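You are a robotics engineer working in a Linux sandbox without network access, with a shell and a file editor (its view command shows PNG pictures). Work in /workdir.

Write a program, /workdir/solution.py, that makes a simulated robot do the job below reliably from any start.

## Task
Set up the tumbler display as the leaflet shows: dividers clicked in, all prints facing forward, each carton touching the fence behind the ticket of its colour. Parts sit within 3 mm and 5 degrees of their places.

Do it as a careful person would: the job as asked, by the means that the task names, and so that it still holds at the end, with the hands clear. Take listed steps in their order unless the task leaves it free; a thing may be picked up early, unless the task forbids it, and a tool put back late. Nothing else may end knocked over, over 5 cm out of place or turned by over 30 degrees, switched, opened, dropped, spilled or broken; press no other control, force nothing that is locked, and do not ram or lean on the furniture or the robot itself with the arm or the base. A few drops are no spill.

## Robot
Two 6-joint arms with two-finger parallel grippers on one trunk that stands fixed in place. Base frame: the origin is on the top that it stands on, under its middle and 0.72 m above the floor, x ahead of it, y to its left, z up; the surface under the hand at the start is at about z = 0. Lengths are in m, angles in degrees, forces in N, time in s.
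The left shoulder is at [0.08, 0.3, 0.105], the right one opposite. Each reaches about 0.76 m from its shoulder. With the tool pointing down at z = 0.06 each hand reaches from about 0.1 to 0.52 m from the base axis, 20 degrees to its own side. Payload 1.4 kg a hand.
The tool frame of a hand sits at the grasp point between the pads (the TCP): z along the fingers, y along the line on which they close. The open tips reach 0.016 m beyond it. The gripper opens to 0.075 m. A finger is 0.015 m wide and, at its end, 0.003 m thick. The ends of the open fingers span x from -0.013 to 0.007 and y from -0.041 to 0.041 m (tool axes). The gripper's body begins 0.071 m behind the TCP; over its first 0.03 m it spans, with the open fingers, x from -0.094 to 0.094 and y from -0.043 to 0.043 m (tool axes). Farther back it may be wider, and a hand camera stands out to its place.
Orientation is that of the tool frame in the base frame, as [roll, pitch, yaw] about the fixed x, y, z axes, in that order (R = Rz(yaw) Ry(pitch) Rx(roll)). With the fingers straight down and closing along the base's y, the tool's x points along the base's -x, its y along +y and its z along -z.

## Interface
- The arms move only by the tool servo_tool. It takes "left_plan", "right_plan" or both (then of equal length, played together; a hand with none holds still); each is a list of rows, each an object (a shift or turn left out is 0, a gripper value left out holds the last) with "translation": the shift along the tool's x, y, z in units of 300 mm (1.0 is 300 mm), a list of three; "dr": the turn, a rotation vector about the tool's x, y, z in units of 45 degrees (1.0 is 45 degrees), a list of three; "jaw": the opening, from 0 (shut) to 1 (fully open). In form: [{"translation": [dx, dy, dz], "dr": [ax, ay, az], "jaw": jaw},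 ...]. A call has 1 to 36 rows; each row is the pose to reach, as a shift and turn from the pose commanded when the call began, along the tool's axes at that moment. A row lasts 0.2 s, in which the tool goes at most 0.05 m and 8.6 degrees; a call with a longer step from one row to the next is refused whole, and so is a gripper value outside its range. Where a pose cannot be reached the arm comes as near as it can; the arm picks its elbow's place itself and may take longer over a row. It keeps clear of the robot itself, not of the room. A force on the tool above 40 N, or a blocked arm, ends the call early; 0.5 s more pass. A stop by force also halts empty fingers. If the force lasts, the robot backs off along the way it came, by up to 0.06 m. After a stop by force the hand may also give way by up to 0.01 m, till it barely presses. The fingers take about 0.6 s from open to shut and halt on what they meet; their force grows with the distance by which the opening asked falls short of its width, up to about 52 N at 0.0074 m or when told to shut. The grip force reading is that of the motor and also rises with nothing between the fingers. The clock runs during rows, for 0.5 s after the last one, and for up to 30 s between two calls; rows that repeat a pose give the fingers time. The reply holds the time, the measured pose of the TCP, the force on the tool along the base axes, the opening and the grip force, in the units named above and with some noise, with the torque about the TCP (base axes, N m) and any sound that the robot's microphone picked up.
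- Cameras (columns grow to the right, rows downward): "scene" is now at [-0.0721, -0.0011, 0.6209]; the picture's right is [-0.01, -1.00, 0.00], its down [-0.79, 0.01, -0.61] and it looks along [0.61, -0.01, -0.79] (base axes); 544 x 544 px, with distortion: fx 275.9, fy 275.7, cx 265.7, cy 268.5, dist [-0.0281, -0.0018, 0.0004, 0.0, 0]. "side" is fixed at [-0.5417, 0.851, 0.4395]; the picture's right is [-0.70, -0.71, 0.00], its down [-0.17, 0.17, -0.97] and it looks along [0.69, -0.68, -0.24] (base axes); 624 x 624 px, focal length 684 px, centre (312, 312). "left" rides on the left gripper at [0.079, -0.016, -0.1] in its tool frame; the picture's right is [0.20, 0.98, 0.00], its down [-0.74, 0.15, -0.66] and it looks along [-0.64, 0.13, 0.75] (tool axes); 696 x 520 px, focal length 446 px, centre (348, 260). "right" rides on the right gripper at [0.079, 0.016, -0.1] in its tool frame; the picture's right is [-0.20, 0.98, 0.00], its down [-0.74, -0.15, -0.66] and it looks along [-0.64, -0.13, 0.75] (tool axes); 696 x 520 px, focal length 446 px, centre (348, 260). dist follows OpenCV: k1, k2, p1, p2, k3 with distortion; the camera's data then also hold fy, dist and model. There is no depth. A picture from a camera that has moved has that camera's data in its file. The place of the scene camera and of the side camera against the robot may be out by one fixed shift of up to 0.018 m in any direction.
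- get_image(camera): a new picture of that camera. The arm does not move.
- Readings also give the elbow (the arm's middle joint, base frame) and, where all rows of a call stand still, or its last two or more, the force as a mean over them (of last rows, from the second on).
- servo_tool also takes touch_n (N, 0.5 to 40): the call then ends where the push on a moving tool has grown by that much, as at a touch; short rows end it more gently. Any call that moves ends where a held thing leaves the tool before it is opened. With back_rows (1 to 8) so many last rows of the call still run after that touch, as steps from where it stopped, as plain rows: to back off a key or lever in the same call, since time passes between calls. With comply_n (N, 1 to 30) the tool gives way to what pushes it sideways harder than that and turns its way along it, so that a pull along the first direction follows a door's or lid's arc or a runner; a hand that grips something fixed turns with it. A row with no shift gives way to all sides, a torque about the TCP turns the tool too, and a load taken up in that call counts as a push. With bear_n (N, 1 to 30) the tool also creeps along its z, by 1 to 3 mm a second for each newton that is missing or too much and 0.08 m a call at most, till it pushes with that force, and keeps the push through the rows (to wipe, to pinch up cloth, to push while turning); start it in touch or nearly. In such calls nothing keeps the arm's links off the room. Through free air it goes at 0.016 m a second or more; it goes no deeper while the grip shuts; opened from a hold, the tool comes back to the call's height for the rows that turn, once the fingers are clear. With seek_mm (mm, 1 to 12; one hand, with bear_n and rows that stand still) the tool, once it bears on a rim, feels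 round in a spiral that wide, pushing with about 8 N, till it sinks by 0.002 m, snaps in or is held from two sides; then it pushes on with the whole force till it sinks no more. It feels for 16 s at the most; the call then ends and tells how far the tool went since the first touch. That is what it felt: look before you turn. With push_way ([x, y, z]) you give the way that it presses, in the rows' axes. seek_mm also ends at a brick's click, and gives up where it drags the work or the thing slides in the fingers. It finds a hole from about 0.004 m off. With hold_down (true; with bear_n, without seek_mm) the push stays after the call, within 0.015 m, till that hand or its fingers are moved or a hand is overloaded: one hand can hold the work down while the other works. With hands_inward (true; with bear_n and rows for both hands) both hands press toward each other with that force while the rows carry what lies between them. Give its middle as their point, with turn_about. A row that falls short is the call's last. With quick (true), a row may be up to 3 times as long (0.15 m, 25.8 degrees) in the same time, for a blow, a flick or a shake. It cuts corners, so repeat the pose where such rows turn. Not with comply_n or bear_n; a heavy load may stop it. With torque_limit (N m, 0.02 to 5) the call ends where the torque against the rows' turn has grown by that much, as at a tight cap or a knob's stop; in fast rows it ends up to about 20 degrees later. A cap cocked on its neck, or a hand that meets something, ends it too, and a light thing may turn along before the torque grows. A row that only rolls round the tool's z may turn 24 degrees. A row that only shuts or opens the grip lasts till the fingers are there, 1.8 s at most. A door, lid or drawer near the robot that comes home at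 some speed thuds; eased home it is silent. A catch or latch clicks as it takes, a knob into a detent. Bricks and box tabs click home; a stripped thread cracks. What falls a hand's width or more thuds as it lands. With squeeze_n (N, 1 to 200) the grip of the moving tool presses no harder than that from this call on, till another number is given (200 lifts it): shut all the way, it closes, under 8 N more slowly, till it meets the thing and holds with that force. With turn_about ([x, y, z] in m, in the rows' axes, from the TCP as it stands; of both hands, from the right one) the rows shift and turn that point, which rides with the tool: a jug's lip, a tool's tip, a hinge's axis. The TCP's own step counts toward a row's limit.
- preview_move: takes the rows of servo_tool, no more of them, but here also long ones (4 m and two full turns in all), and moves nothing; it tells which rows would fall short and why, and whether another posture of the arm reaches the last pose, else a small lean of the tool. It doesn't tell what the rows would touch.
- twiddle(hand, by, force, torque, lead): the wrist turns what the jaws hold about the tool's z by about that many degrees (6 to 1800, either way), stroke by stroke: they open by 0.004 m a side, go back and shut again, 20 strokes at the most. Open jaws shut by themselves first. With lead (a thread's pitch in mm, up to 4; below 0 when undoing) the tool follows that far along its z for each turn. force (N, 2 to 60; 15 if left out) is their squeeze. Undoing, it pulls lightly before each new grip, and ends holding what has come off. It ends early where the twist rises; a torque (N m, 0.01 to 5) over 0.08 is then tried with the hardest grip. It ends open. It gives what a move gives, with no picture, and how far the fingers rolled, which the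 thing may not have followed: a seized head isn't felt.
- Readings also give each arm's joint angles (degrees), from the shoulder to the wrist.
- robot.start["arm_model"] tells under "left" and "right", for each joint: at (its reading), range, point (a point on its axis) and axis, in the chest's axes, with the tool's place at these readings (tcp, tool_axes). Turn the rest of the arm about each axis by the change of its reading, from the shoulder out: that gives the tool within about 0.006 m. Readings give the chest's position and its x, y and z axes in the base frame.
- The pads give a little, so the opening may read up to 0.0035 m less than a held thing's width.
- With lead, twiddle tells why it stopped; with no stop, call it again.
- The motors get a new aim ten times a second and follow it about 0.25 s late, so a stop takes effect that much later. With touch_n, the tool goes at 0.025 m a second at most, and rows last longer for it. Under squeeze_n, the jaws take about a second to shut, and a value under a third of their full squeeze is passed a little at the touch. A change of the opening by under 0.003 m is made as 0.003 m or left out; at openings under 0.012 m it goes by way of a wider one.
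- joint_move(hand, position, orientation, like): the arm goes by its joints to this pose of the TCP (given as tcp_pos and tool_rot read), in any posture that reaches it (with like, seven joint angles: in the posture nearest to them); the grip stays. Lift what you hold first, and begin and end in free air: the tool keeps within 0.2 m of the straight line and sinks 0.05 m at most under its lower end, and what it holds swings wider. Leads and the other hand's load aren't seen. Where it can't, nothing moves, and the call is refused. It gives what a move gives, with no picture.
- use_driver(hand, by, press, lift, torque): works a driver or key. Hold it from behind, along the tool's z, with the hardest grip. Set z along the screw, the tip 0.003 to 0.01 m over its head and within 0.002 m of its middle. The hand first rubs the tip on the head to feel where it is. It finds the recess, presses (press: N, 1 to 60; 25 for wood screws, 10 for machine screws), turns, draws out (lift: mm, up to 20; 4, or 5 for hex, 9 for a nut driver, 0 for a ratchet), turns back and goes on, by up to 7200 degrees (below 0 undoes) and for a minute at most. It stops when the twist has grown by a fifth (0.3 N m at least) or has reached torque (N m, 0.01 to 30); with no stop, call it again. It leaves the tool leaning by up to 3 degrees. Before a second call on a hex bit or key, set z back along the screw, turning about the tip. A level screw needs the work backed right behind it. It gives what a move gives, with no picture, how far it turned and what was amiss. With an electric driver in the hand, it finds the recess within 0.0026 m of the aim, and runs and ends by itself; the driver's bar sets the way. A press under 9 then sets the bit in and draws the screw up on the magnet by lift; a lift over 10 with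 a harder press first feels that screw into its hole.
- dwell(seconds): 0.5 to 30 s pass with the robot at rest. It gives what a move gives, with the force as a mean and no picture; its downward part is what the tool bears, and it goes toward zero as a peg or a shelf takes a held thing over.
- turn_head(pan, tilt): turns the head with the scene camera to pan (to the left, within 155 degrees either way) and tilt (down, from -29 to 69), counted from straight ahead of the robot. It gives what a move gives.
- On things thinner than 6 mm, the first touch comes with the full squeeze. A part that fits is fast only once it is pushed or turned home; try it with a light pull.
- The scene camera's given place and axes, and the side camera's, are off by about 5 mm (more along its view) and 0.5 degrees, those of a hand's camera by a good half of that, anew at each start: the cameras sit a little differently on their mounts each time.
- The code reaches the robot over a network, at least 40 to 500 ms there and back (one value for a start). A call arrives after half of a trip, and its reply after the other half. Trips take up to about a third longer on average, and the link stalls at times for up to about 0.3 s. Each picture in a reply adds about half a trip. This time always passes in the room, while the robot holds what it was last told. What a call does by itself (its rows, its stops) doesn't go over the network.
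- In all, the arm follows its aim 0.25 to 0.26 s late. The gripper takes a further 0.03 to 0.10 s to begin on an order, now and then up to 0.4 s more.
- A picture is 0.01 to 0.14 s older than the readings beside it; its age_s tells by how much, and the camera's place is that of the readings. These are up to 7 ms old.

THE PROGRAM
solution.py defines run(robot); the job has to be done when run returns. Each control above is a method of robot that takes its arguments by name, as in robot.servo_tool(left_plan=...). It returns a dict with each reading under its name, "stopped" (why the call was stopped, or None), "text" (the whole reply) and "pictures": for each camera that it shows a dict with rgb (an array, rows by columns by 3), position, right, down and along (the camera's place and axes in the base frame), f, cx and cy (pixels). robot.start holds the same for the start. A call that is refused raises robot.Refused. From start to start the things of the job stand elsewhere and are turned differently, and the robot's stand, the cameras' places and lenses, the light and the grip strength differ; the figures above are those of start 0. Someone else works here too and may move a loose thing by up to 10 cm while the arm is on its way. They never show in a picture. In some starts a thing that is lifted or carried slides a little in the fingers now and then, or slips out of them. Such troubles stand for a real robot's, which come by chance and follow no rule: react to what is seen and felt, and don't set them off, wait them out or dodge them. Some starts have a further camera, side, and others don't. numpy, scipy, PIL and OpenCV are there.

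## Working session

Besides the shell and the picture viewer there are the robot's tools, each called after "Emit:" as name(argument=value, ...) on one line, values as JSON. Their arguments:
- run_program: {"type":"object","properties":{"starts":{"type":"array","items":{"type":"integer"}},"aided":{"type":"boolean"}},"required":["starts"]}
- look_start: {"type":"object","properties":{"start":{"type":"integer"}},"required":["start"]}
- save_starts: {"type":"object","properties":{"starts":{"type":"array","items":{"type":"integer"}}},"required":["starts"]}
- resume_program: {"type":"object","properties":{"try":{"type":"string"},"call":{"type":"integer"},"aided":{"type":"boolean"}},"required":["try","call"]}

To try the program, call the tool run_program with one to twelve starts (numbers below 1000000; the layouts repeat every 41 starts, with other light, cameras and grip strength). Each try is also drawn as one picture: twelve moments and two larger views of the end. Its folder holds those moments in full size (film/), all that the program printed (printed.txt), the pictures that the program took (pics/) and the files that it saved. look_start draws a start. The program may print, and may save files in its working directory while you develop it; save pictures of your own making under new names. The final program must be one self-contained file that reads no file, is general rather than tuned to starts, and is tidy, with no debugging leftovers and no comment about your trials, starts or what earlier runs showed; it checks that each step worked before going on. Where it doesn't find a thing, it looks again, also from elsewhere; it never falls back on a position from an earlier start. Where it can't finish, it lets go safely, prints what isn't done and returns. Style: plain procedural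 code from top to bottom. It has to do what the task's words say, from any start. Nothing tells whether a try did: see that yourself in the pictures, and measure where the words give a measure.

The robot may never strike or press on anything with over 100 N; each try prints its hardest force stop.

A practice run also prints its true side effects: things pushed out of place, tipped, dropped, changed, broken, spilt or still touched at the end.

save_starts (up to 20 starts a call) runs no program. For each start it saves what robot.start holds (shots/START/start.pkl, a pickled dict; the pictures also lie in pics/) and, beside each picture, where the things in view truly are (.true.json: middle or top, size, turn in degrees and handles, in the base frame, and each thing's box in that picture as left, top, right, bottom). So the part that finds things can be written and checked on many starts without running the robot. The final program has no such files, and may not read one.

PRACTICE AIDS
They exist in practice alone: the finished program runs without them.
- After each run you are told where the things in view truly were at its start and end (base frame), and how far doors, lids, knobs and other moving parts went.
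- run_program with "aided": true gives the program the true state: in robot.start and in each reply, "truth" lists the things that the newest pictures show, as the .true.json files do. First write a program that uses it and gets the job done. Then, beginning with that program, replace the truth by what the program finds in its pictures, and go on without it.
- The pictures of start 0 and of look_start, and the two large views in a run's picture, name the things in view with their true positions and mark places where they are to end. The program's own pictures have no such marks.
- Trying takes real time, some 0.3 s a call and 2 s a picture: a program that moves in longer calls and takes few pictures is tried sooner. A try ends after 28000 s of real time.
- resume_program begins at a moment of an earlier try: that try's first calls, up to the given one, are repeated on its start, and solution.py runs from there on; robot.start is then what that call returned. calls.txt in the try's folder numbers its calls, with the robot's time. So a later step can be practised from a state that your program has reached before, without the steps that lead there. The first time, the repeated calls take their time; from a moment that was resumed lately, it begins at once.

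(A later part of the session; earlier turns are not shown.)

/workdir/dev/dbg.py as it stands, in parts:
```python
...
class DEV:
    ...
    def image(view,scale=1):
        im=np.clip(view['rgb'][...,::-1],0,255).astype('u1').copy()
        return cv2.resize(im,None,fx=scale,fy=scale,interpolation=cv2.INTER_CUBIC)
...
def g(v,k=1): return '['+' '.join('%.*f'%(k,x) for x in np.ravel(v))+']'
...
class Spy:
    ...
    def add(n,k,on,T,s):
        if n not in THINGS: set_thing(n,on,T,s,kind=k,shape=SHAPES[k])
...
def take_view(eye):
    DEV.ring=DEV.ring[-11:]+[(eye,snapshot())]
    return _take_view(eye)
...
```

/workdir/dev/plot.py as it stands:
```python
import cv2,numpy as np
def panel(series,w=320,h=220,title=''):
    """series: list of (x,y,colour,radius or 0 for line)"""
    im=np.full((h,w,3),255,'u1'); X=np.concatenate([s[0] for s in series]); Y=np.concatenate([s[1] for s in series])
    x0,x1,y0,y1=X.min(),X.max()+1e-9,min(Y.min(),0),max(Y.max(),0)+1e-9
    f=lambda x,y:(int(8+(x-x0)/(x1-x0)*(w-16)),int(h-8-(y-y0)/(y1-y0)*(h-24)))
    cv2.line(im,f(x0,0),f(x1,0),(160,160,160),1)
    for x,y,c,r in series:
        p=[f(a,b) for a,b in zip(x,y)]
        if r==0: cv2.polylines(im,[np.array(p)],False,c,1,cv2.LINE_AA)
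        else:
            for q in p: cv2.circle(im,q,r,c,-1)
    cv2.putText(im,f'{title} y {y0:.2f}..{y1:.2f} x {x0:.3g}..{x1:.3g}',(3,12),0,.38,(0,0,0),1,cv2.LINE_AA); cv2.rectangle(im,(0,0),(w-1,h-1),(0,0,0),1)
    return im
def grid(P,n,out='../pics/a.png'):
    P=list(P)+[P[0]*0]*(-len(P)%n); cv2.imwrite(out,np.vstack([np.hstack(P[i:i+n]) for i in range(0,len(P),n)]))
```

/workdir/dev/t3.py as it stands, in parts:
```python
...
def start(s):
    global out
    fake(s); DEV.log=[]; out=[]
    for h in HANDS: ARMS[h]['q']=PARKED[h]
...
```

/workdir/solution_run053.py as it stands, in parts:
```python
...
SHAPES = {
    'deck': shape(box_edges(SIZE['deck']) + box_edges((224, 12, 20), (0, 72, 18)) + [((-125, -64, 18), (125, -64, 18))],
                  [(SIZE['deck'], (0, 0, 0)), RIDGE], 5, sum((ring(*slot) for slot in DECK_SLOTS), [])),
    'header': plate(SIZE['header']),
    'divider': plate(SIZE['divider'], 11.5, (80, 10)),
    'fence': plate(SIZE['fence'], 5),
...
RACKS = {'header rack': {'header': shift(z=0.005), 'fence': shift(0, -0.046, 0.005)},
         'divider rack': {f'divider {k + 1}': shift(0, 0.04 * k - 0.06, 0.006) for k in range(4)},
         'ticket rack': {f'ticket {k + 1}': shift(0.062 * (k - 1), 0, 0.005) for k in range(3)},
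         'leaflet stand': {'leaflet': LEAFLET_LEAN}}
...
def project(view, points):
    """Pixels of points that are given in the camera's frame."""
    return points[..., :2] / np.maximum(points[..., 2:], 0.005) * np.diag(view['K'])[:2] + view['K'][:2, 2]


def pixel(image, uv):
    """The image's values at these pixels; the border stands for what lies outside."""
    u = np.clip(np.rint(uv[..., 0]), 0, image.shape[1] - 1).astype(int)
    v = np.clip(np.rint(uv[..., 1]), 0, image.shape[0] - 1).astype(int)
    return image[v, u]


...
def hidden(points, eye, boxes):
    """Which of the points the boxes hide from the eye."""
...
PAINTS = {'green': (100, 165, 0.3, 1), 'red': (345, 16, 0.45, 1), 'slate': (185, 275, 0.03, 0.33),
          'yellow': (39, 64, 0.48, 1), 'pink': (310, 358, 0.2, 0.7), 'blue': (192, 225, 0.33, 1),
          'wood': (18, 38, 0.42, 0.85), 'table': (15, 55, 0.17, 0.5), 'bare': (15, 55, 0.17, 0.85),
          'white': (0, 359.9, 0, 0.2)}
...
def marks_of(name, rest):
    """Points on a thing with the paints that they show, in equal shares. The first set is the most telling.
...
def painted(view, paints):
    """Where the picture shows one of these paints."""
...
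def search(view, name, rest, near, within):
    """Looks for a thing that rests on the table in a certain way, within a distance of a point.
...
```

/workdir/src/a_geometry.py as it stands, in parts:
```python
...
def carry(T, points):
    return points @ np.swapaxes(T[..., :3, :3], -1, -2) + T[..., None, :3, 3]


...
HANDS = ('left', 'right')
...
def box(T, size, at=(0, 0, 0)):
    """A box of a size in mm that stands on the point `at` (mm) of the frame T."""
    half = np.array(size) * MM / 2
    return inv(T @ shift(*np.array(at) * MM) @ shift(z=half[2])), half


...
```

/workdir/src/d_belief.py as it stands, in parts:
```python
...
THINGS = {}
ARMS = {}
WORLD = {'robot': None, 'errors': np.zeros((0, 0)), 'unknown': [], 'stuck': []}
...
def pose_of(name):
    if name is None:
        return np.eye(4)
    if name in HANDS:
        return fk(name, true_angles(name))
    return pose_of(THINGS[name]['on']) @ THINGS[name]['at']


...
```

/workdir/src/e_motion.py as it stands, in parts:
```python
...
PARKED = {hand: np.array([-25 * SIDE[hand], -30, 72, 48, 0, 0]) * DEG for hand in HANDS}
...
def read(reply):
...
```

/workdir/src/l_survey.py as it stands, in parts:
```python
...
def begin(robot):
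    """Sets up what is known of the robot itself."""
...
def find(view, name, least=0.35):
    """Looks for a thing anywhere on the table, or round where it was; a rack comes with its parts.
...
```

View /workdir/runs/055_start3005/film.png

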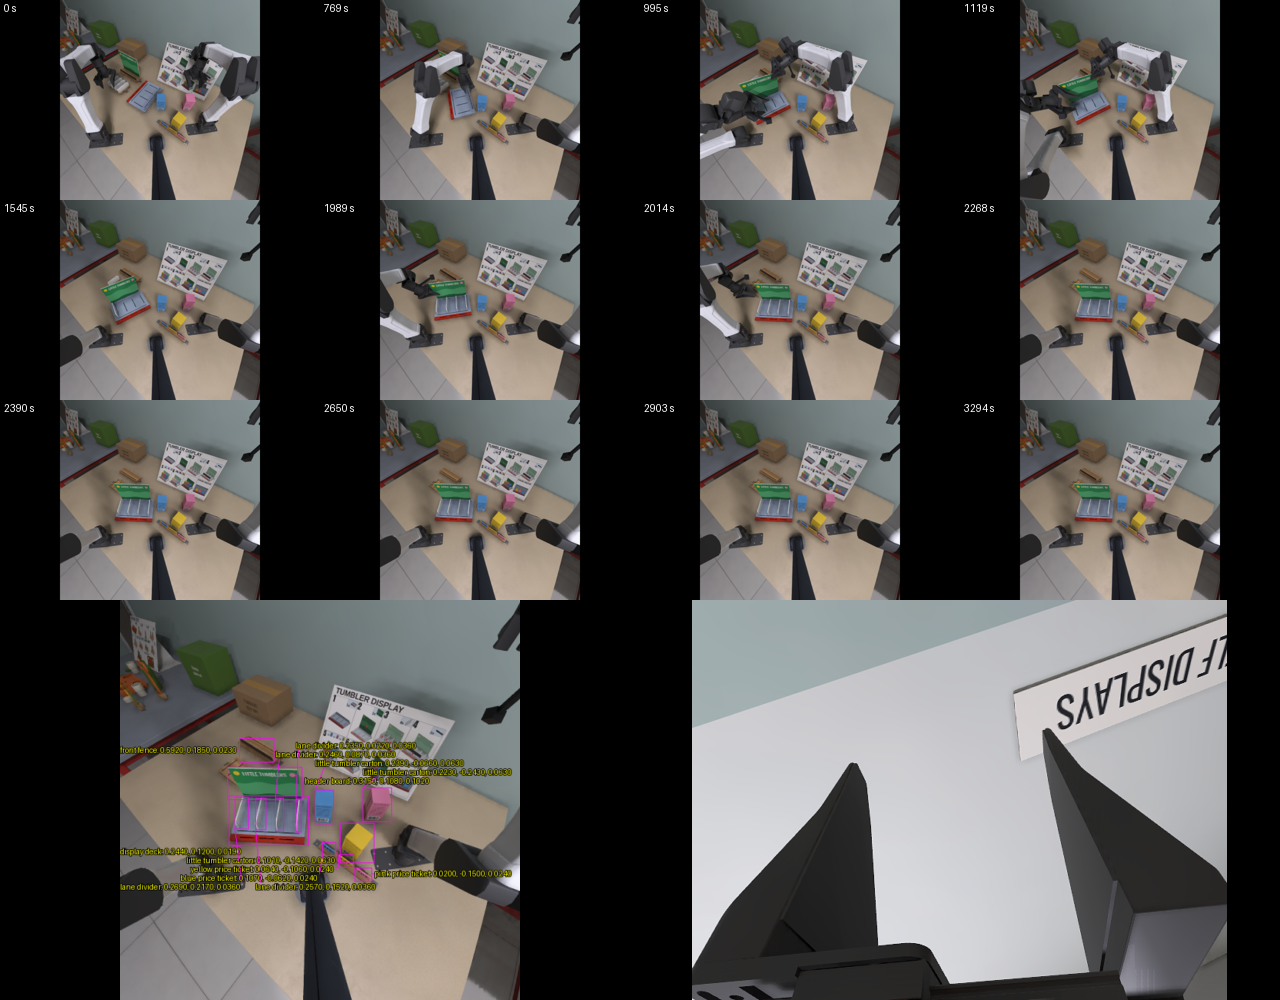

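```bash
cd /workdir; sed -n 1,150p src/f_search.py; sed -n 1,30p runs/055_start3005/out.txt | cut -c1-200
```

```text
# ---------------------------------------------------------------- finding things anywhere on the table

# Ranges of hue (degrees) and of saturation.
PAINTS = {'green': (100, 165, 0.3, 1), 'red': (345, 16, 0.45, 1), 'slate': (185, 275, 0.03, 0.33),
          'yellow': (39, 64, 0.48, 1), 'pink': (310, 358, 0.2, 0.7), 'blue': (192, 225, 0.33, 1),
          'wood': (18, 38, 0.42, 0.85), 'table': (15, 55, 0.17, 0.5), 'bare': (15, 55, 0.17, 0.85),
          'white': (0, 359.9, 0, 0.2)}


def spots(xs, ys, zs):
    return np.array(np.meshgrid(xs, ys, zs)).reshape(3, -1).T * MM


# Points that tell a plate's top from its foot, for they don't show its paint: the notches beside a divider's tab,
# the fence's round corners, a ticket's price.
TELLING = {'divider': spots((-49, -45, 45, 49), (-2, 2), (3, 6)), 'fence': spots((-104.3, 104.3), (-1.5, 1.5), [35.3]),
           'ticket': spots(range(-16, 17, 2), [0], range(22, 32, 2))}


def kind_of(name):
    return 'carton' if 'carton' in name else THINGS[name]['kind'] if name in THINGS else name


def paints_of(plate):
    """The paints of a plate's front and of its back."""
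    usual = [THINGS[plate].get('colour', 'white'), 'white']
    return {'fence': ['slate', 'slate'], 'header': ['green', 'white']}.get(plate, usual)


def marks_of(name, rest):
    """Points on a thing with the paints that they show, in equal shares. The first set is the most telling.
    A carton may rest on any of its faces."""
    if 'carton' in name:
        heights = (30, 60, 90, 118)
        points = carry(rest, np.vstack([spots((-22, 0, 22), (-22, 0, 22), [125.2]),
                                        spots((-28.2, 28.2), (-23, 23), heights),
                                        spots((-23, 23), (-28.2, 28.2), heights)]))
        top = points[:, 2] > points[:, 2].max() - 0.003
        return [([name.split()[0]], points[top]), ([name.split()[0]], points[~top])]
    if kind_of(name) in TELLING:
        length, thick, height = SIZE[kind_of(name)]
        xs, zs = np.linspace(-0.4, 0.4, 5) * length, np.array([0.2, 0.5, 0.8]) * height
        around = np.vstack([spots(xs, [0], (-8, height + 8)), spots((-length / 2 - 8, length / 2 + 8), [0], zs)])
        back = int(rest[2, 1] > 0.5)
        face = spots(xs, [(back - 0.5) * (thick + 0.4)], zs)
        return [([paints_of(name)[back]], carry(rest, face)), (['bare'], carry(rest, around))]
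    tickets = np.add.outer((-62, 0, 62), (-19, 0, 19)).ravel()
    return {'deck': [(['red'], spots(range(-115, 116, 23), (-82, -68), [18.2])),
                     (['slate'], spots((-115, -66, 0, 66, 115), (-40, -10, 20, 50), [18.2]))],
            'header rack': [(['green'], spots(range(-96, 97, 32), [-2.2], (50, 85, 120, 150, 188))),
                            (['wood'], spots(range(-105, 106, 35), (-58.2, -22), [21.2]))],
            'divider rack': [(['wood'], np.vstack([spots((-50.2, 50.2), range(-70, 71, 20), [10]),
                                                   spots((-30, 0, 30), (-70, -40, 0, 40, 70), [15.7])])),
                             (['white'], spots((-42, 0, 42), (-60, -20, 20, 60), [62.2])),
                             (['table'], np.vstack([spots((-75, 75), (-60, 0, 60), [1]),
                                                    spots((-30, 30), (-105, 105), [1])]))],
            'ticket rack': [(list(LANES), np.vstack([spots(tickets, (-1.7, 1.7), (20, 39)),
                                                     spots(tickets, [0], [43.2])])),
                            (['wood'], np.vstack([spots(range(-90, 91, 30), (-13.2, 13.2), [8]),
                                                  spots(range(-90, 91, 30), (-8, 8), [15.2])]))],
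            'leaflet stand': [(['white'], carry(LEAFLET_LEAN, spots(range(-200, 201, 50), [-2], range(15, 300, 46)))),
                              (['table'], np.vstack([spots(range(-200, 201, 40), [-20], [1]),
                                                     spots((-230, 230), (0, 20), [1])]))]}[name]


def painted(view, paints):
    """Where the picture shows one of these paints."""
    hue, saturation, value = cv2.split(cv2.cvtColor(view['rgb'] / 255, cv2.COLOR_RGB2HSV))
    out = np.zeros(hue.shape, bool)
    for paint in paints:
        first, last, least, most = PAINTS[paint]
        out |= (((hue - first) % 360 <= (last - first) % 360) & (saturation >= least) & (saturation <= most)
                & (value > np.median(value) * (0.6 if paint == 'white' else 0.2)))
    return out


def edge_match(view, uv, normals, reach):
    """From 1 for points on an edge of their direction in the picture to 0 for those a reach away."""
    ways = np.rint(np.arctan2(normals[..., 1], normals[..., 0]) * WAYS / np.pi).astype(int) % WAYS
    far = pixel(view['far'].transpose(1, 2, 0), uv)
    return np.maximum(0, 1 - np.take_along_axis(far, ways[..., None], -1)[..., 0] / reach)


def guesses(view, model, marks, near, within):
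    """Poses on the table, not far from a point, at which the marks fall on their paints and the model on edges."""
    camera, masks = pose_of(view['camera']), [painted(view, paints) for paints, _ in marks]
    pixels = np.argwhere(masks[0] & (view['free'] > 1))[:, ::-1]
    pixels = pixels[RANDOM.integers(len(pixels), size=100000)] if len(pixels) else pixels
    rays = np.c_[pixels, np.ones(len(pixels))] @ inv(view['K']).T @ camera[:3, :3].T
    yaw = RANDOM.uniform(-np.pi, np.pi, len(rays))
    points = marks[0][1][RANDOM.integers(len(marks[0][1]), size=len(rays))]
    lengths = (points[:, 2] - camera[2, 3]) / np.minimum(rays[:, 2], -0.01)
    tries = np.c_[(camera[:3, 3] + rays * lengths[:, None] - carry(turn(2, yaw), points[:, None])[:, 0])[:, :2], yaw]
    tries = tries[norm(tries[:, :2] - near, axis=1) < within][:20000]
    some = RANDOM.permutation(np.flatnonzero(model['points'][:, 2] > 0.002))[:60]
    ends = np.array([model['points'][some], model['points'][some] + model['ways'][some] * 2 * MM], np.float32)
    for reach in (12, 8, 5) if len(tries) else ():
        if reach < 12:
            noise = RANDOM.normal(size=(60 * len(tries), 3)) * reach * (MM, MM, DEG)
            tries = np.vstack([tries, np.repeat(tries, 60, 0) + noise])
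        poses = (inv(camera) @ place(*tries.T)).astype(np.float32)
        uv, ahead = (project(view, carry(poses, points)) for points in ends)
        score = 0.1 + edge_match(view, uv, (ahead - uv)[..., ::-1] * (1, -1), reach).mean(1)
        for mask, (_, points) in zip(masks, marks):
            points = carry(poses, points.astype(np.float32))
            uv = project(view, points)
            score *= (0.05 + np.where(points[..., 2] < pixel(view['free'], uv), pixel(mask, uv), 0.3).mean(1)) ** 0.7
        rest, tries = tries[np.argsort(-score)[:3000]], []
        while len(rest) and len(tries) < 60:
            tries.append(rest[0])
            apart = rest - rest[0]
            rest = rest[np.hypot(norm(apart[:, :2], axis=1) / 0.015, wrap(apart[:, 2]) / 0.3) > 1]
        tries = np.array(tries)
    return place(*tries.T)


def search(view, name, rest, near, within):
    """Looks for a thing that rests on the table in a certain way, within a distance of a point.
    Gives how well the best pose fits, from 0 to 1, and that pose."""
    camera, marks, kind = pose_of(view['camera']), marks_of(name, rest), kind_of(name)
    riders = riders_of(name)
    solids = [(SHAPES[kind], rest)] + [(THINGS[part]['shape'], THINGS[part]['at']) for part in riders]
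    if name not in THINGS:
        solids += [(SHAPES[part.split()[0]], at) for part, at in RACKS.get(name, {}).items()]
    model, own = joined(solids), [box(at, *part) for solid, at in solids for part in solid['blocks']]
    others = boxes_of([thing for thing in THINGS if thing != name and thing not in riders])
    masks, found = [np.dstack([painted(view, [paint]) for paint in paints]) for paints, _ in marks], []

    def rating(T, share=None):
        boxes, seen_as = own + [(to_box @ T, half) for to_box, half in others], inv(camera) @ T
        if share is None:
            k, uv, normals = in_sight(view, model, seen_as, boxes)
            share = edge_match(view, uv, normals, 6).sum() / (len(k) + 10)
        for mask, (_, points) in zip(masks, marks):
            at = carry(seen_as, points)
            uv = project(view, at)
            seen = (at[:, 2] < pixel(view['free'], uv)) & ~hidden(points, inv(seen_as)[:3, 3], boxes)
            hits = (pixel(mask, uv[seen]).sum(0) * mask.shape[2] + 0.3) / (seen.sum() + 1.5)
            share *= np.minimum(hits, 1).prod() ** (1 / len(marks) / len(hits))
        return share

    def fits_in(T):
        if kind not in TELLING:
            return gap(carry(T, model['points'][::9]), 0, others) > -0.015
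        alike = THINGS[name].get('decoys', []) + [box(pose_of('deck'), (258, 180, 90), (0, 0, -20))] * (kind == 'fence')
        return gap(carry(T, model['points']), 0, others + alike) > -0.004

    for T in sorted(filter(fits_in, guesses(view, model, marks, near, within)), key=rating, reverse=True)[:6]:
        spread = np.diag([8 * MM, 8 * MM, 3 * MM, 1 * DEG, 1 * DEG, 7 * DEG])
    v1 left  left fingers ok 0.96/130 z=1.3 [0.8 -2.1 1.5 | 0.2 0.3 0.1]
    v2 right right fingers ok 0.95/130 z=1.6 [2.4 -3.9 -0.5 | 0.0 0.2 0.1]
  find header rack False [0.64 0.64 0.63] [623.4 145.1 0.0 | -0.0 -0.0 -135.3]
    v3 scene header rack ok 0.75/587 z=0.3 [0.0 0.2 -3.0 | -0.1 -0.1 0.0]
  find leaflet stand False [0.77 0.77 0.77] [383.6 -247.4 0.0 | -0.0 -0.0 -127.5]
    v3 scene leaflet stand ok 0.87/626 z=1.5 [0.2 -2.8 5.0 | 0.5 0.0 -0.6]
  find deck False [0.70 0.70 0.70] [352.4 35.4 0.0 | 0.0 0.0 140.2]
    v3 scene deck ok 0.75/826 z=0.0 [0.3 0.5 -0.0 | 0.0 0.0 -0.0]
  find divider rack False [0.22 0.22 0.22] [471.9 247.6 0.0 | 0.0 0.0 134.7]
  find yellow carton False [0.78 0.78 0.78] [90.9 -149.9 0.0 | 0.0 0.0 130.6]
    v3 scene yellow carton ok 0.91/231 z=0.3 [-2.0 0.4 0.1 | -0.0 -0.0 -0.2]
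  find pink carton False [0.71 0.70 0.70] [215.0 -253.3 0.0 | 0.0 0.0 168.0]
    v3 scene pink carton ok 0.89/231 z=0.3 [0.8 0.0 -0.2 | -0.0 0.1 0.1]
  find blue carton False [0.79 0.79 0.79] [236.0 -70.8 0.0 | -0.0 -0.0 -101.5]
    v3 scene blue carton ok 0.94/174 z=0.3 [-0.0 0.3 0.3 | -0.0 0.0 0.1]
  find ticket rack False [0.33 0.30 0.30] [52.5 -116.8 0.0 | 0.0 0.0 46.4]
  find divider rack False [0.23 0.23 0.22] [469.7 240.9 0.0 | 0.0 0.0 134.7]
  find ticket rack False [0.42 0.39 0.39] [52.3 -123.1 0.0 | -0.0 -0.0 -134.9]
    v4 scene ticket rack ok 0.83/423 z=0.1 [0.2 0.1 0.1 | -0.0 -0.0 -0.0]
  find divider rack False [0.20 0.20 0.20] [475.2 250.7 0.0 | 0.0 0.0 -45.5]
    watch left ('spot',) 200 [0.87 0.88 0.88]
    travel left 0 gap [50 90 88 88 52] [50.1] [89 0 107 70 20 63] [0] room [52]
    v5 left  pink carton MISS 0.00/0 z=0.0 [0.0 0.0 0.0 | 0.0 -0.0 0.0]
    v5 left  yellow carton MISS 0.00/0 z=0.0 [-0.0 0.0 -0.0 | -0.0 -0.0 -0.0]
    v5 left  blue carton MISS 0.00/0 z=0.0 [-0.0 0.0 -0.0 | -0.0 -0.0 -0.0]
    v5 left  leaflet stand MISS 0.00/0 z=0.0 [0.0 -0.0 -0.0 | 0.0 0.0 0.0]
    v5 left  deck MISS 0.00/0 z=0.0 [-0.0 -0.0 0.0 | 0.0 -0.0 -0.0]
    v5 left  header rack MISS 0.00/0 z=0.0 [0.0 0.0 0.0 | -0.0 -0.0 0.0]
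    v5 left  ticket rack MISS 0.00/0 z=0.0 [0.0 0.0 0.0 | -0.0 0.0 -0.0]
  find divider rack False [0.09 0.09 0.08] [584.7 697.8 0.0 | 0.0 0.0 105.9]
```

```bash
cd /workdir; cat dev/all3.sh; ls runs/055_start3005/pics | head; sed -n 150,242p src/f_search.py
```

```text
(timeout 570 python3 t3.py $(seq 0 2 40) > /tmp/a.txt 2>&1 & timeout 570 python3 t3.py $(seq 1 2 40) > /tmp/b.txt 2>&1; wait); sort -n /tmp/a.txt /tmp/b.txt | sed 's/0\././g; s/ [lr]\.[6-9]//g; s/ [lr]1.0//g'
000_left.json
000_left.png
000_right.json
000_right.png
000_scene.json
000_scene.png
000_side.json
000_side.png
002_left.json
002_left.png
        spread = np.diag([8 * MM, 8 * MM, 3 * MM, 1 * DEG, 1 * DEG, 7 * DEG])
        around = [(to_box @ T, half) for to_box, half in others]
        z, _, share, seen = fit(view, model, inv(camera) @ T, spread, own + around)
        T = T @ nudge(spread @ z)
        level = place(*T[:2, 3], yaw_of(T))
        if kind not in TELLING or fits_in(level):
            found.append((rating(T, share * seen / (seen + 10)), level @ rest))
    DEV.say('  find', name, rest[2, 2] < 0.5, g(sorted([x[0] for x in found])[::-1][:3], 2), found and f(max(found, key=lambda pair: pair[0])[1]))  #D
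    return max(found, key=lambda pair: pair[0], default=(0, None))


def visible(view, points):
    """Which of these points (base frame) the camera sees."""
    camera = pose_of(view['camera'])
    at = carry(inv(camera), points)
    in_view = (at[:, 2] > 0.02) & (at[:, 2] < pixel(view['free'], project(view, at)))
    return in_view & ~hidden(points, camera[:3, 3], boxes_of(THINGS))


def shown(view, points):
    """The pixels of those of these points that the camera sees."""
    return project(view, carry(inv(pose_of(view['camera'])), points[visible(view, points)]))


def shows_face(view, name):
    """Tells whether a view shows a standing plate's paint where its upper half should be."""
    length, thick, height = SIZE[kind_of(name)]
    points = spots(np.linspace(-0.42, 0.42, 8) * length, (-thick / 2 - 0.2, thick / 2 + 0.2),
                   (0.6 * height, 0.9 * height))
    return pixel(painted(view, paints_of(name)), shown(view, carry(pose_of(name), points))).sum() > 5


def read_print(view, name):
    """Adds what a view shows of a carton or a ticket to the votes for which of its four sides is the front.
    A carton has a pale oval in front and a bar code at the back; a ticket has a dark price in front, and a colour."""
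    thing = THINGS[name]
    for side in range(0, 4, 1 if thing['kind'] == 'carton' else 2):
        face = pose_of(name) @ turn(2, side * 90 * DEG) @ shift(y=-(SIZE[thing['kind']][1] / 2 + 0.2) * MM)
        eye = (inv(face) @ pose_of(view['camera']))[:3, 3]
        if -eye[1] < 0.25 * norm(eye):
            continue
        if thing['kind'] == 'ticket':
            uv = shown(view, carry(face, spots(range(-18, 19, 2), [0], range(17, 34, 2))))
            if len(uv) > 100 and thing['on'] == 'ticket rack':
                thing['paints'] += [pixel(painted(view, [paint]), uv).mean() for paint in LANES]
                dark, light = np.percentile(pixel(view['rgb'], uv).sum(1), (8, 75))
                if np.ptp(uv, axis=0).min() > 14:
                    thing['votes'][[side, 2 - side]] += np.array([2, -2]) * (0.6 - dark / light)
            continue
        tints = [np.log(pixel(view['rgb'], shown(view, carry(face, spots(xs, [0], zs)))) + 8) for xs, zs in
                 (((-20, -14, 14, 20), (96, 101, 118)), ((-18, 18), (45, 52, 59, 66)), ((-15, -5, 5, 15), (13, 17)))]
        plain, oval, bars = (tint - tint.mean(1, keepdims=True) for tint in tints)
        for front, patch in ((side, oval), ((side + 2) % 4, bars)):
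            if len(plain) > 2 and len(patch) > 2:
                paint = np.median(plain, 0)
                paleness = np.clip(1 - patch @ paint / (paint @ paint), 0, 0.8).mean()
                thing['votes'][front] += (paleness - 0.3) * len(patch) / 8


def read_ends(view, name):
    """How clearly a view shows that a carton's frame has its foot at the right end: there, the print isn't plain."""
    vote = 0
    for side in range(4):
        face = pose_of(name) @ turn(2, side * 90 * DEG) @ shift(y=-0.0282)
        eye = (inv(face) @ pose_of(view['camera']))[:3, 3]
        patches = [((-24, 24), range(30, 96, 13))] + [(range(-15, 16, 5), range(z, z + 13, 4)) for z in (5, 108)]
        plain, *ends = [np.log(pixel(view['rgb'], shown(view, carry(face, spots(xs, [0], zs)))) + 8)
                        for xs, zs in patches]
        for sign, end in zip((1, -1), ends):
            if -eye[1] > 0.25 * norm(eye) and len(plain) > 3 and len(end) > 7:
                vote += sign * (np.percentile(norm(end - np.median(plain, 0), axis=1), 60) - 0.25)
    return vote


def read_top(view, name):
    """How clearly a view shows that a plate's frame has its top at the right edge."""
    (length, _, height), telling = SIZE[kind_of(name)], TELLING[kind_of(name)]
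    face = spots(np.linspace(-0.4, 0.4, 9) * length, [0], np.linspace(0.2, 0.8, 5) * height)
    uv = [project(view, carry(inv(pose_of(view['camera'])) @ pose_of(name), points))
          for points in (telling, telling * (1, 1, -1) + (0, 0, height * MM), face)]
    there, mirrored, plain = (np.log(pixel(view['rgb'], at) + 8) for at in uv)
    odd = norm(there - np.median(plain, 0), axis=1) - norm(mirrored - np.median(plain, 0), axis=1)
    return (odd * (pixel(view['free'], uv[0]) > 1) * (pixel(view['free'], uv[1]) > 1)).mean()


def face_front(name):
    """Turns a carton's or a ticket's frame to its front, as the votes stand. Tells whether they are clear."""
    thing = THINGS[name]
    front = thing['votes'].argmax()
    if front:
        displace(name, (0, 0, 0, 0, 0, front * 90 * DEG), ON_TABLE if thing['kind'] == 'carton' else IN_SLOT)
        thing['votes'] = np.roll(thing['votes'], -front)
    return thing['votes'][0] > thing['votes'][1:].max() + 0.3
```

```bash
cd /workdir; ls runs/055_start3005/pics | sed -n 9,24p; python3 - <<'E'
import cv2,glob,numpy as np
fs=sorted(glob.glob('/workdir/runs/055_start3005/pics/*_scene.png'))
print(fs[:4])
im=cv2.imread(fs[1])
c=im[150:330,110:290]
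cv2.imwrite('/workdir/pics/a.png',np.hstack([cv2.resize(im,(720,720)),cv2.resize(c,None,fx=4,fy=4,interpolation=cv2.INTER_CUBIC)]))
E
```

```text
002_left.json
002_left.png
005_right.json
005_right.png
006_scene.json
006_scene.png
009_scene.json
009_scene.png
013_scene.json
013_scene.png
015_scene.json
015_scene.png
017_left.json
017_left.png
021_right.json
021_right.png
['/workdir/runs/055_start3005/pics/000_scene.png', '/workdir/runs/055_start3005/pics/006_scene.png', '/workdir/runs/055_start3005/pics/009_scene.png', '/workdir/runs/055_start3005/pics/013_scene.png']
```

View /workdir/pics/a.png

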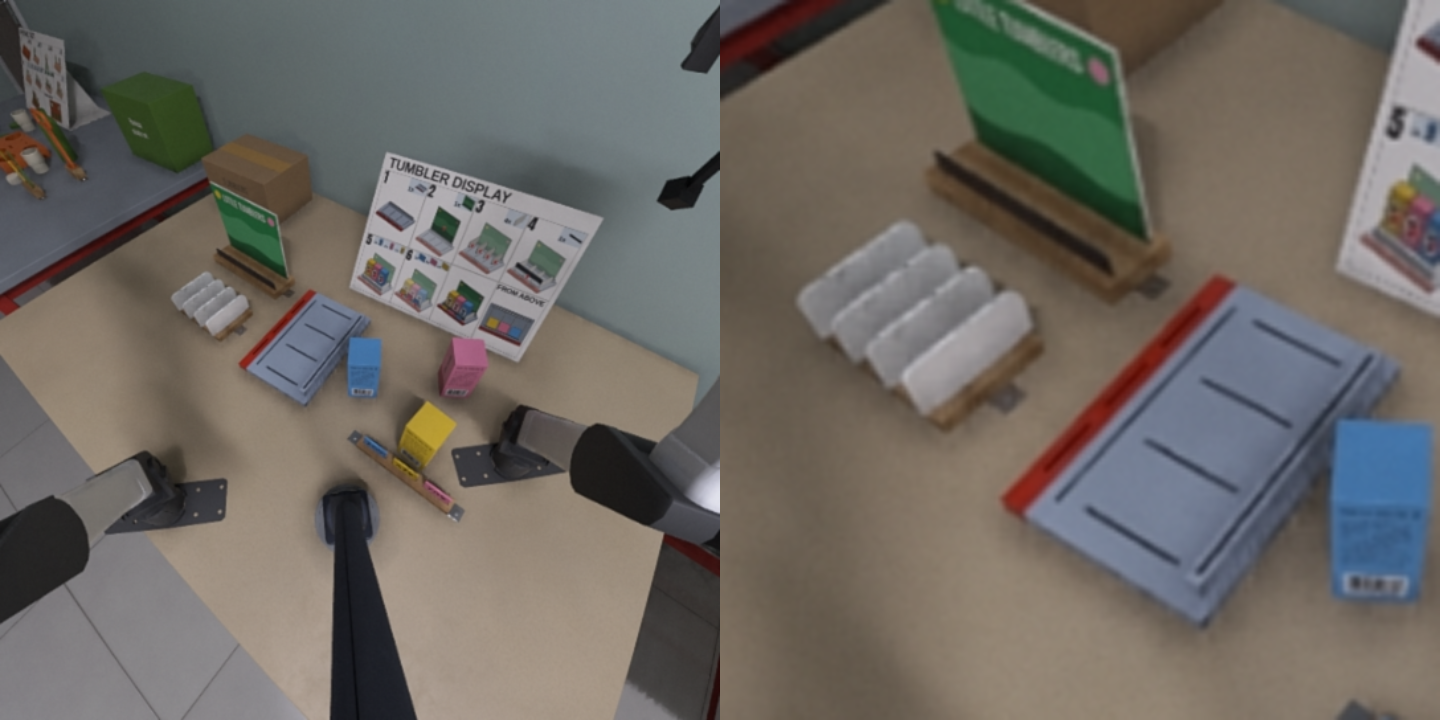

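```bash
cd /workdir; sed -n 1,60p src/c_vision.py; cat dev/load.py; ls shots | tr '\n' ' '; cat dev/t3.py
```

```text
# ---------------------------------------------------------------- fitting shapes to pictures

WAYS = 8
FINGER_PARTS = [[(5, 0, 16), (6.3, 3, 16), (-7, 0, 16), (-7, 3, 16), (6.3, 7.5, -11), (6.3, 0, -11), (-29, 0, -11)],
                [(6.3, 7.5, -11), (6.3, 0, -11), (-29, 0, -11), (6.5, 29, -62), (6.5, 0, -62), (-70, 0, -62)]]


def make_view(picture):
    """Prepares a picture: straightened, with the distance to the nearest edge of each direction
    and with the depth up to which each pixel has a free view."""
    rgb = np.ascontiguousarray(picture['rgb'], np.uint8)
    K = np.array([[picture['f'], 0, picture['cx']], [0, picture.get('fy', picture['f']), picture['cy']], [0, 0, 1]])
    clear = np.zeros(rgb.shape[:2], np.uint8)
    clear[4:-4, 4:-4] = 1
    if picture.get('dist') is not None:
        rgb, clear = (cv2.undistort(a, K, np.array(picture['dist'], float)) for a in (rgb, clear))
    smooth = cv2.GaussianBlur(rgb.astype(np.float32), (0, 0), 0.8)
    tone = np.sqrt(smooth + 12) * 0.2
    gx, gy = cv2.Sobel(tone, -1, 1, 0) / 4, cv2.Sobel(tone, -1, 0, 1) / 4
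    best = (gx * gx + gy * gy).argmax(2)[..., None]
    gx, gy = (np.take_along_axis(g, best, 2)[..., 0] for g in (gx, gy))
    weak = max(0.03, 3.5 * np.median(np.hypot(gx, gy)))
    edge = cv2.Canny((gx * 4000).astype(np.int16), (gy * 4000).astype(np.int16), weak * 4000, weak * 6500,
                     L2gradient=True) > 0
    way = np.arctan2(gy, gx) * WAYS / np.pi
    far = [cv2.distanceTransform((~(edge & (np.abs((way - k + WAYS / 2) % WAYS - WAYS / 2) < 0.85))).astype(np.uint8),
                                 cv2.DIST_L2, 3) for k in range(WAYS)]
    T = pose(np.c_[picture['right'], picture['down'], picture['along']], picture['position'])
    return {'rgb': smooth, 'tone': tone, 'far': np.stack(far), 'weak': weak, 'K': K, 'T': T,
            'free': clear * np.float32(9)}


def project(view, points):
    """Pixels of points that are given in the camera's frame."""
    return points[..., :2] / np.maximum(points[..., 2:], 0.005) * np.diag(view['K'])[:2] + view['K'][:2, 2]


def pixel(image, uv):
    """The image's values at these pixels; the border stands for what lies outside."""
    u = np.clip(np.rint(uv[..., 0]), 0, image.shape[1] - 1).astype(int)
    v = np.clip(np.rint(uv[..., 1]), 0, image.shape[0] - 1).astype(int)
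    return image[v, u]


def mask_fingers(view, mount, width):
    mask = np.zeros(view['free'].shape, np.uint8)
    for part in FINGER_PARTS:
        for side in (-1, 1):
            corners = (np.array(part) * MM + (0, width / 2, 0)) * (1, side, 1)
            cv2.fillConvexPoly(mask, cv2.convexHull(project(view, carry(inv(mount), corners)).astype(np.int32)), 1)
    mask[455:] = 1
    view['free'][cv2.dilate(mask, np.ones((9, 9))) > 0] = 0


def mask_balls(view, centres, radii):
    """Marks what lies behind these balls (in the camera's frame) as hidden."""
    depth = np.full_like(view['free'], 9)
    for k in np.argsort(-centres[:, 2]):
        if centres[k, 2] > 0.5 * norm(centres[k]):
            size = view['K'][0, 0] * (radii[k] + 0.004) * norm(centres[k]) / centres[k, 2] ** 2
OFFLINE=1
import glob,pickle,time,sys
exec(''.join(open(n).read() for n in sorted(glob.glob('/workdir/src/[a-y]_*.py')))+open('/workdir/dev/dbg.py').read())
np.set_printoptions(precision=2,suppress=True,linewidth=190)
from plot import *
import os; os.makedirs('/workdir/pics/v',exist_ok=True); DEV.out='/workdir/pics/v'
0 1 10 1000 1001 1002 1003 11 12 13 135 14 15 16 17 18 19 2 20 20000 20001 21 22 23 24 25 252 26 262 27 28 29 3 30 31 32 33 34 35 36 37 38 39 4 40 41 5 53 6 7 8 82 9 94 exec(open('t2.py').read().split("if __name__")[0]); exec(open('top.py').read())
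def say(*a):
    if a[0]=='PLAN': out.append('%s%.1f'%(a[4][0],a[3]))
    if 'V' in os.environ: print(*a)
DEV.say=say
def drag_deck(way):
    h,handle,ch,n=deck_grasp(way)
    if not n: return []
    out.append('[%s%s %d/%d %s]'%(h[0],handle[0],n,len(way),g(twist(way[n-1])[[0,1,5]]/(MM,MM,DEG),0)[1:-1])); THINGS['deck']['at']=way[n-1]; return way[n:]
def move_carton(name,spot): THINGS[name]['at']=spot; out.append('t')
def take(h,n,ch): set_thing(n,h,inv(GRASPS[THINGS[n]['kind']][0][ch]),IN_HAND,retries=0); ARMS[h]['away']=GRASPS[THINGS[n]['kind']][2][ch]
park=check_table=lambda *a:0; read_tickets=lambda:1
def set_in(h,n,base,goal,depth): set_thing('place',base,goal,[0]*6); set_thing(n,base,goal,IN_SLOT)
def free_places(name):
    places = place(RANDOM.uniform(0.15, 0.48, 3000), RANDOM.uniform(-0.6, 0.6, 3000), RANDOM.uniform(-np.pi, np.pi, 3000))
    return places[gap(carry(places, spots([0], [0], (10, 120))), 0.04, obstacles(name)[1:]) > 0.035][:250]
def start(s):
    global out
    fake(s); DEV.log=[]; out=[]
    for h in HANDS: ARMS[h]['q']=PARKED[h]
if __name__=='__main__':
  for s in map(int,sys.argv[1:]) if sys.argv[1:] else range(41):
    start(s); t=time.time()
    try:
      for i in range(len(STEPS)):
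        do_step(STEPS[i:])
        if i in (8,11):
            tools=pose_of('deck')@homes('fence',0)[0]@NUDGES['fence'][0]
            out.append('F%.1f'%max(ease(h,np.stack([tools,shift(z=.03)@tools]),0,obstacles('fence')).max() for h in HANDS))
    except Trouble as e: out.append('TROUBLE '+str(e))
    print(s,' '.join(out),'%.0fs'%(time.time()-t),flush=True)
```

```bash
cd /workdir/dev; cat t2.py | head -40; cat > s1.py <<'E'
exec(open('load.py').read())
import json
DEV.quiet=True
# hue / saturation of wood, table and white marks of the divider rack and ticket rack, in the first parked scene view of dev runs
for d in sorted(glob.glob('/workdir/runs/0[45]*')):
    if not os.path.exists(d+'/out.txt'): continue
    t=open(d+'/out.txt').read().splitlines()
    o=[]
    for n in ('header rack','leaflet stand','deck','divider rack','yellow carton','pink carton','blue carton','ticket rack'):
        r=[re.search(r'\[([\d.]+)',l) for l in t[:60] if l.startswith('  find '+n)]
        o.append('/'.join(x[1][1:] if x else '-' for x in r[:3]))
    if o[0]: print(os.path.basename(d),'  '.join(o))
E
python3 s1.py
```

```text
exec(open('load.py').read())
import json
def alltruth(s):
    T={}
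    for k in (s,s+41):
      for fn in glob.glob(f'../shots/{k}/pics/*.true.json'):
        for x in json.load(open(fn))['things']: T.setdefault((x['name'],tuple(x['centre'])),x)
    return list(T.values())
def fake(s):
    THINGS.clear(); WORLD['errors']=np.zeros((0,0))
    class R: start=pickle.load(open(f'../shots/{s}/start.pkl','rb')); Refused=Exception
    R.start['truth']=alltruth(s); setup_truth(R)
if __name__=='__main__':
  print({k:len(v[0]) for k,v in GRASPS.items()})
  for s in range(41):
    fake(s); out=[]; t=time.time()
    for kind,x in [('header',0)]+[('divider',x) for x in (-99,-33,33,99)]+[('fence',0)]:
        goals=[home(kind,x)@turn(2,a) for a in ((0,) if kind=='header' else (0,np.pi))]
        c=[(best_grasp(n,[pose_of('deck')@T for T in goals]),n) for n,t in THINGS.items() if t['kind']==kind and t['on']!='deck']
        (sc,h,G,k),n=max(c,key=lambda c:c[0][0]); out.append('%s%.1f'%(h[0],sc) if h else '--')
        set_thing(n,'deck',goals[0],IN_SLOT)
    if '--' not in out: print(s,f(pose_of('deck')),out)
043_start252 .69  .82  .79  .53  .47  .59  .71  .12/.06/.09
043_start262 .70  .76  .79  .61  .54  .69  .64  .10/.13/.15
043_start281 .64  .72  .79  .67  .71  .78  .68  .57
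043_start282 .58  .70  .81  .58  .75  .62  .65  .53
043_start283 .67  .76  .76  .56  .63  .76  .67  .11/.11/.18
043_start284 .74  .67  .81  .60  .67  .58  .53  .47
045_start285 .63  .82  .68  .60  .69  .71  .53  .30/.41
045_start286 .71  .72  .66  .70  .58  .74  .68  .37
051_start253 .55  .64  .84  .60  .80  .78  .67  .58
051_start285 .63  .81  .68  .60  .68  .71  .53  .33/.40
051_start286 .71  .73  .66  .70  .59  .74  .68  .38
054_start3005 .64  .78  .70  .22/.23/.20  .78  .70  .79  .31/.42
054_start3007 .66  .70  .69  .62  .63  .69  .70  .22/.13/.09
054_start3008 .66  .71  .71  .62  .52  .65  .55  .34/.51
055_start285 .60  .82  .68  .60  .68  .72  .53  .28/.41
055_start3005 .64  .77  .70  .22/.23/.20  .78  .71  .79  .33/.42
055_start3009 .68  .80  .80  .48  .59  .79  .70  .13/.05/.05
```

```bash
cd /workdir/dev; cat > s2.py <<'E'
exec(open('load.py').read())
import json
DEV.quiet=True; DEV.say=lambda *a:0
class R:
    Refused=Exception
def pic(fn):
    j=json.load(open(fn[:-4]+'.json')); j['rgb']=cv2.imread(fn)[...,::-1]; return j
for d in ('055_start3005','055_start3009','055_start285','054_start3007','054_start3008','053_start3003','053_start3004','053_start3006','048_start3001','048_start3002'):
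    P='/workdir/runs/'+d+'/pics/'
    fs=sorted(glob.glob(P+'*_scene.png'))
    THINGS.clear(); WORLD['errors']=np.zeros((0,0))
    R.start=pickle.load(open('../shots/0/start.pkl','rb')); begin(R)
    for h in HANDS: ARMS[h]['q']=PARKED[h]
    p=pic(fs[1])
    if 'f' not in p: print(p.keys())
    R.get_image=lambda camera:{'pictures':{'scene':p}}
    view=take_view('scene')
    out=[]
    for name in ('header rack','divider rack'):
        r,T=search(view,name,np.eye(4),(0.3,0),.75)
        hsv=cv2.cvtColor(view['rgb']/255,cv2.COLOR_RGB2HSV)
        own=[box(at,*part) for solid,at in [(SHAPES[name],np.eye(4))]+[(SHAPES[p_.split()[0]],at) for p_,at in RACKS[name].items()] for part in solid['blocks']]
        S=inv(pose_of(view['camera']))@T
        out.append('%s %.2f'%(name[:3],r))
        for paints,pts in marks_of(name,np.eye(4)):
            seen=~hidden(pts,inv(S)[:3,3],own); uv=project(view,carry(S,pts[seen]))
            if paints[0]!='green': out.append('%s n%d hit %.2f %s'%(paints[0],len(uv),pixel(painted(view,paints),uv).mean(),g(np.median(pixel(hsv,uv),0),2)))
    print(d,' | '.join(out))
E
python3 s2.py
```

```text
055_start3005 hea 0.64 | wood n14 hit 0.86 [30.43 0.47 0.32] | div 0.22 | wood n7 hit 0.14 [28.52 0.33 0.38] | white n12 hit 1.00 [247.96 0.03 0.57] | table n8 hit 0.75 [31.60 0.23 0.47]
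055_start3009 hea 0.69 | wood n14 hit 0.79 [31.39 0.46 0.41] | div 0.46 | wood n20 hit 0.15 [31.91 0.40 0.27] | white n12 hit 1.00 [34.50 0.05 0.59] | table n10 hit 0.80 [35.38 0.26 0.46]
055_start285 hea 0.60 | wood n14 hit 0.50 [29.92 0.45 0.28] | div 0.60 | wood n20 hit 0.60 [30.16 0.42 0.28] | white n12 hit 1.00 [28.30 0.08 0.52] | table n9 hit 1.00 [32.52 0.26 0.47]
054_start3007 hea 0.66 | wood n14 hit 0.71 [32.85 0.46 0.32] | div 0.62 | wood n20 hit 0.85 [32.86 0.44 0.27] | white n12 hit 1.00 [45.36 0.06 0.59] | table n10 hit 0.90 [37.17 0.26 0.45]
054_start3008 hea 0.68 | wood n14 hit 1.00 [30.49 0.54 0.37] | div 0.58 | wood n21 hit 0.95 [31.29 0.50 0.34] | white n12 hit 0.50 [34.53 0.19 0.56] | table n9 hit 1.00 [34.62 0.34 0.57]
053_start3003 hea 0.52 | wood n14 hit 0.64 [32.78 0.43 0.38] | div 0.54 | wood n13 hit 0.46 [33.35 0.42 0.32] | white n12 hit 1.00 [67.80 0.03 0.63] | table n9 hit 1.00 [40.08 0.21 0.54]
053_start3004 hea 0.74 | wood n14 hit 0.93 [32.21 0.51 0.29] | div 0.66 | wood n20 hit 0.90 [33.60 0.46 0.28] | white n12 hit 1.00 [41.88 0.10 0.55] | table n10 hit 1.00 [37.02 0.30 0.46]
053_start3006 hea 0.72 | wood n14 hit 1.00 [28.65 0.51 0.35] | div 0.61 | wood n16 hit 0.62 [28.51 0.47 0.37] | white n12 hit 0.92 [26.89 0.18 0.53] | table n9 hit 1.00 [31.78 0.32 0.53]
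048_start3001 hea 0.77 | wood n14 hit 1.00 [28.95 0.49 0.50] | div 0.62 | wood n16 hit 0.75 [29.70 0.48 0.46] | white n12 hit 1.00 [32.19 0.16 0.75] | table n9 hit 1.00 [33.34 0.31 0.72]
048_start3002 hea 0.57 | wood n14 hit 0.57 [30.52 0.46 0.44] | div 0.51 | wood n16 hit 0.44 [31.02 0.35 0.46] | white n12 hit 1.00 [36.12 0.08 0.66] | table n9 hit 1.00 [34.91 0.23 0.72]
```

```bash
cd /workdir/dev; nproc; cat > s3.py <<'E'
exec(open('load.py').read())
import json
DEV.quiet=True; DEV.say=lambda *a:0
class R:
    Refused=Exception
def pic(fn):
    j=json.load(open(fn[:-4]+'.json')); j['rgb']=cv2.imread(fn)[...,::-1]; return j
seen=set(); ds=[]
for d in sorted(glob.glob('/workdir/runs/0[345]*'))[::-1]:
    s=d.split('start')[1]
    fs=sorted(glob.glob(d+'/pics/*_scene.png'))
    if s in seen or len(fs)<2 or not os.path.basename(fs[1]).startswith('006'): continue
    seen.add(s); ds.append((d,fs[1]))
for d,fn in ds[int(sys.argv[1])::2]:
    THINGS.clear(); WORLD['errors']=np.zeros((0,0))
    R.start=pickle.load(open('../shots/0/start.pkl','rb')); begin(R)
    for h in HANDS: ARMS[h]['q']=PARKED[h]
    p=pic(fn)
    R.get_image=lambda camera:{'pictures':{'scene':p}}
    view=take_view('scene')
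    hue,sat,val=cv2.split(cv2.cvtColor(view['rgb']/255,cv2.COLOR_RGB2HSV))
    tab=np.median(sat[painted(view,['table'])])
    out=['tab %.2f'%tab]
    for name in ('divider rack','ticket rack'):
        T0=None; out.append('|')
        for least in (0.42,tab+0.13,tab+0.09):
            PAINTS['wood']=(18,38,least,0.85)
            r,T=search(view,name,np.eye(4),(0.3,0),.75)
            if T0 is None: T0=T
            out.append('%.2f%s'%(r,'*' if T is None or norm((T-T0)[:3,3])>.015 else ' '))
    print(os.path.basename(d).ljust(15),' '.join(out),flush=True)
E
(timeout 560 python3 s3.py 0 > /tmp/a.txt 2>&1 & timeout 560 python3 s3.py 1 > /tmp/b.txt 2>&1; wait); sort -k3 /tmp/a.txt /tmp/b.txt
```

```text
2
035_start270    tab 0.21 | 0.16  0.64  0.65  | 0.19  0.30  0.30 
055_start3005   tab 0.21 | 0.22  0.36  0.49  | 0.31  0.49  0.60 
051_start253    tab 0.22 | 0.60  0.70  0.71  | 0.62  0.69  0.69 
036_start272    tab 0.23 | 0.47  0.61  0.63  | 0.45  0.54  0.57 
039_start279    tab 0.23 | 0.56  0.65  0.66  | 0.48  0.60  0.60 
055_start3009   tab 0.24 | 0.46  0.56  0.58  | 0.13  0.12* 0.13*
043_start282    tab 0.24 | 0.58  0.64  0.67  | 0.49  0.57  0.56 
036_start274    tab 0.24 | 0.61  0.65  0.67  | 0.60  0.64  0.64 
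033_start264    tab 0.24 | 0.68  0.75  0.75  | 0.09  0.08* 0.08*
036_start275    tab 0.25 | 0.45  0.36* 0.38* | 0.43  0.43  0.43 
036_start273    tab 0.25 | 0.58  0.62  0.66  | 0.54  0.56  0.56 
055_start285    tab 0.25 | 0.59  0.64  0.66  | 0.28  0.35  0.40 
054_start3007   tab 0.26 | 0.62  0.67  0.67  | 0.31  0.36  0.40 
035_start266    tab 0.27 | 0.66  0.66  0.68  | 0.51  0.52  0.55 
039_start280    tab 0.27 | 0.67  0.71  0.70  | 0.19  0.19  0.20 
035_start269    tab 0.28 | 0.58  0.61  0.63  | 0.51  0.49  0.49 
035_start268    tab 0.28 | 0.72  0.72  0.71  | 0.50  0.50  0.54 
034_start263    tab 0.28 | 0.72  0.72  0.73  | 0.40  0.41  0.40 
036_start277    tab 0.29 | 0.64  0.64  0.67  | 0.59  0.59  0.59 
039_start251    tab 0.29 | 0.69  0.67  0.69  | 0.56  0.56  0.57 
053_start3006   tab 0.30 | 0.61  0.59  0.63  | 0.42  0.39  0.43 
043_start281    tab 0.30 | 0.68  0.68  0.68  | 0.58  0.58  0.58 
051_start286    tab 0.30 | 0.70  0.71  0.70  | 0.43  0.40  0.42 
048_start3001   tab 0.31 | 0.62  0.62  0.62  | 0.41  0.43  0.43 
031_start258    tab 0.32 | 0.47  0.36  0.52  | 0.49  0.48  0.49 
054_start3008   tab 0.32 | 0.57  0.58  0.60  | 0.32  0.30  0.32 
030_start256    tab 0.32 | 0.64  0.64  0.66  | 0.48  0.51  0.48 
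035_start267    tab 0.33 | 0.48  0.51  0.50  | 0.38  0.34  0.39 
030_start254    tab 0.33 | 0.53  0.50  0.56  | 0.47  0.44  0.47 
043_start284    tab 0.33 | 0.61  0.59  0.57  | 0.48  0.48  0.48 
043_start262    tab 0.33 | 0.62  0.61  0.62  | 0.14  0.12  0.14 
031_start259    tab 0.34 | 0.50  0.48  0.50  | 0.48  0.48  0.48 
039_start278    tab 0.34 | 0.63  0.61  0.63  | 0.34  0.30  0.32 
```

```bash
cd /workdir/dev; cat > s4.py <<'E'
exec(open('s3.py').read().split('seen=set()')[0])
DEV.say=lambda *a:print(*a)
ims=[]
for d in ('036_start275','031_start258'):
    fn=sorted(glob.glob('/workdir/runs/'+d+'/pics/*_scene.png'))[1]
    THINGS.clear(); WORLD['errors']=np.zeros((0,0))
    R.start=pickle.load(open('../shots/0/start.pkl','rb')); begin(R)
    for h in HANDS: ARMS[h]['q']=PARKED[h]
    p=pic(fn)
    R.get_image=lambda camera:{'pictures':{'scene':p}}
    view=take_view('scene')
    hue,sat,val=cv2.split(cv2.cvtColor(view['rgb']/255,cv2.COLOR_RGB2HSV))
    tab=np.median(sat[painted(view,['table'])])
    for n in ('header rack','leaflet stand','deck'): find(view,n)
    for least in (0.42,0.42,tab+0.1,tab+0.1,tab+0.1):
        PAINTS['wood']=(18,38,least,0.85)
        r,T=search(view,'divider rack',np.eye(4),(0.3,0),.75)
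    im=DEV.image(view); im[painted(view,['wood'])]=(0,0,255); ims.append(im)
cv2.imwrite('/workdir/pics/a.png',np.hstack(ims))
E
python3 s4.py
```

```text
  find header rack False [0.80 0.80 0.80] [479.9 310.7 0.0 | 0.0 0.0 -89.8]
  find leaflet stand False [0.52 0.51 0.29] [586.8 -139.9 0.0 | -0.0 -0.0 -90.8]
  find deck False [0.51 0.51 0.51] [320.8 -26.5 0.0 | 0.0 0.0 -3.2]
  find divider rack False [0.46 0.42 0.42] [308.3 278.2 0.0 | 0.0 0.0 179.7]
  find divider rack False [0.42 0.42 0.18] [308.2 278.5 0.0 | 0.0 0.0 -0.5]
  find divider rack False [0.32 0.28 0.28] [598.9 -91.1 0.0 | 0.0 0.0 70.4]
  find divider rack False [0.27 0.26 0.25] [636.5 -1.5 0.0 | 0.0 0.0 73.0]
  find divider rack False [0.26 0.25 0.23] [308.5 240.5 0.0 | 0.0 0.0 179.0]
  find header rack False [0.71 0.71 0.70] [618.4 150.6 0.0 | -0.0 -0.0 -134.4]
  find leaflet stand False [0.73 0.73 0.73] [382.4 -245.8 0.0 | -0.0 -0.0 -126.3]
  find deck False [0.74 0.74 0.74] [346.4 39.2 0.0 | 0.0 0.0 140.8]
  find divider rack False [0.54 0.51 0.51] [466.7 252.8 0.0 | 0.0 0.0 -44.7]
  find divider rack False [0.54 0.54 0.51] [466.1 252.5 0.0 | 0.0 0.0 135.3]
  find divider rack False [0.56 0.56 0.56] [466.3 252.6 0.0 | 0.0 0.0 -44.6]
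  find divider rack False [0.56 0.56 0.56] [466.1 252.6 0.0 | 0.0 0.0 135.4]
  find divider rack False [0.54 0.54 0.54] [465.7 252.2 0.0 | 0.0 0.0 -44.8]
```

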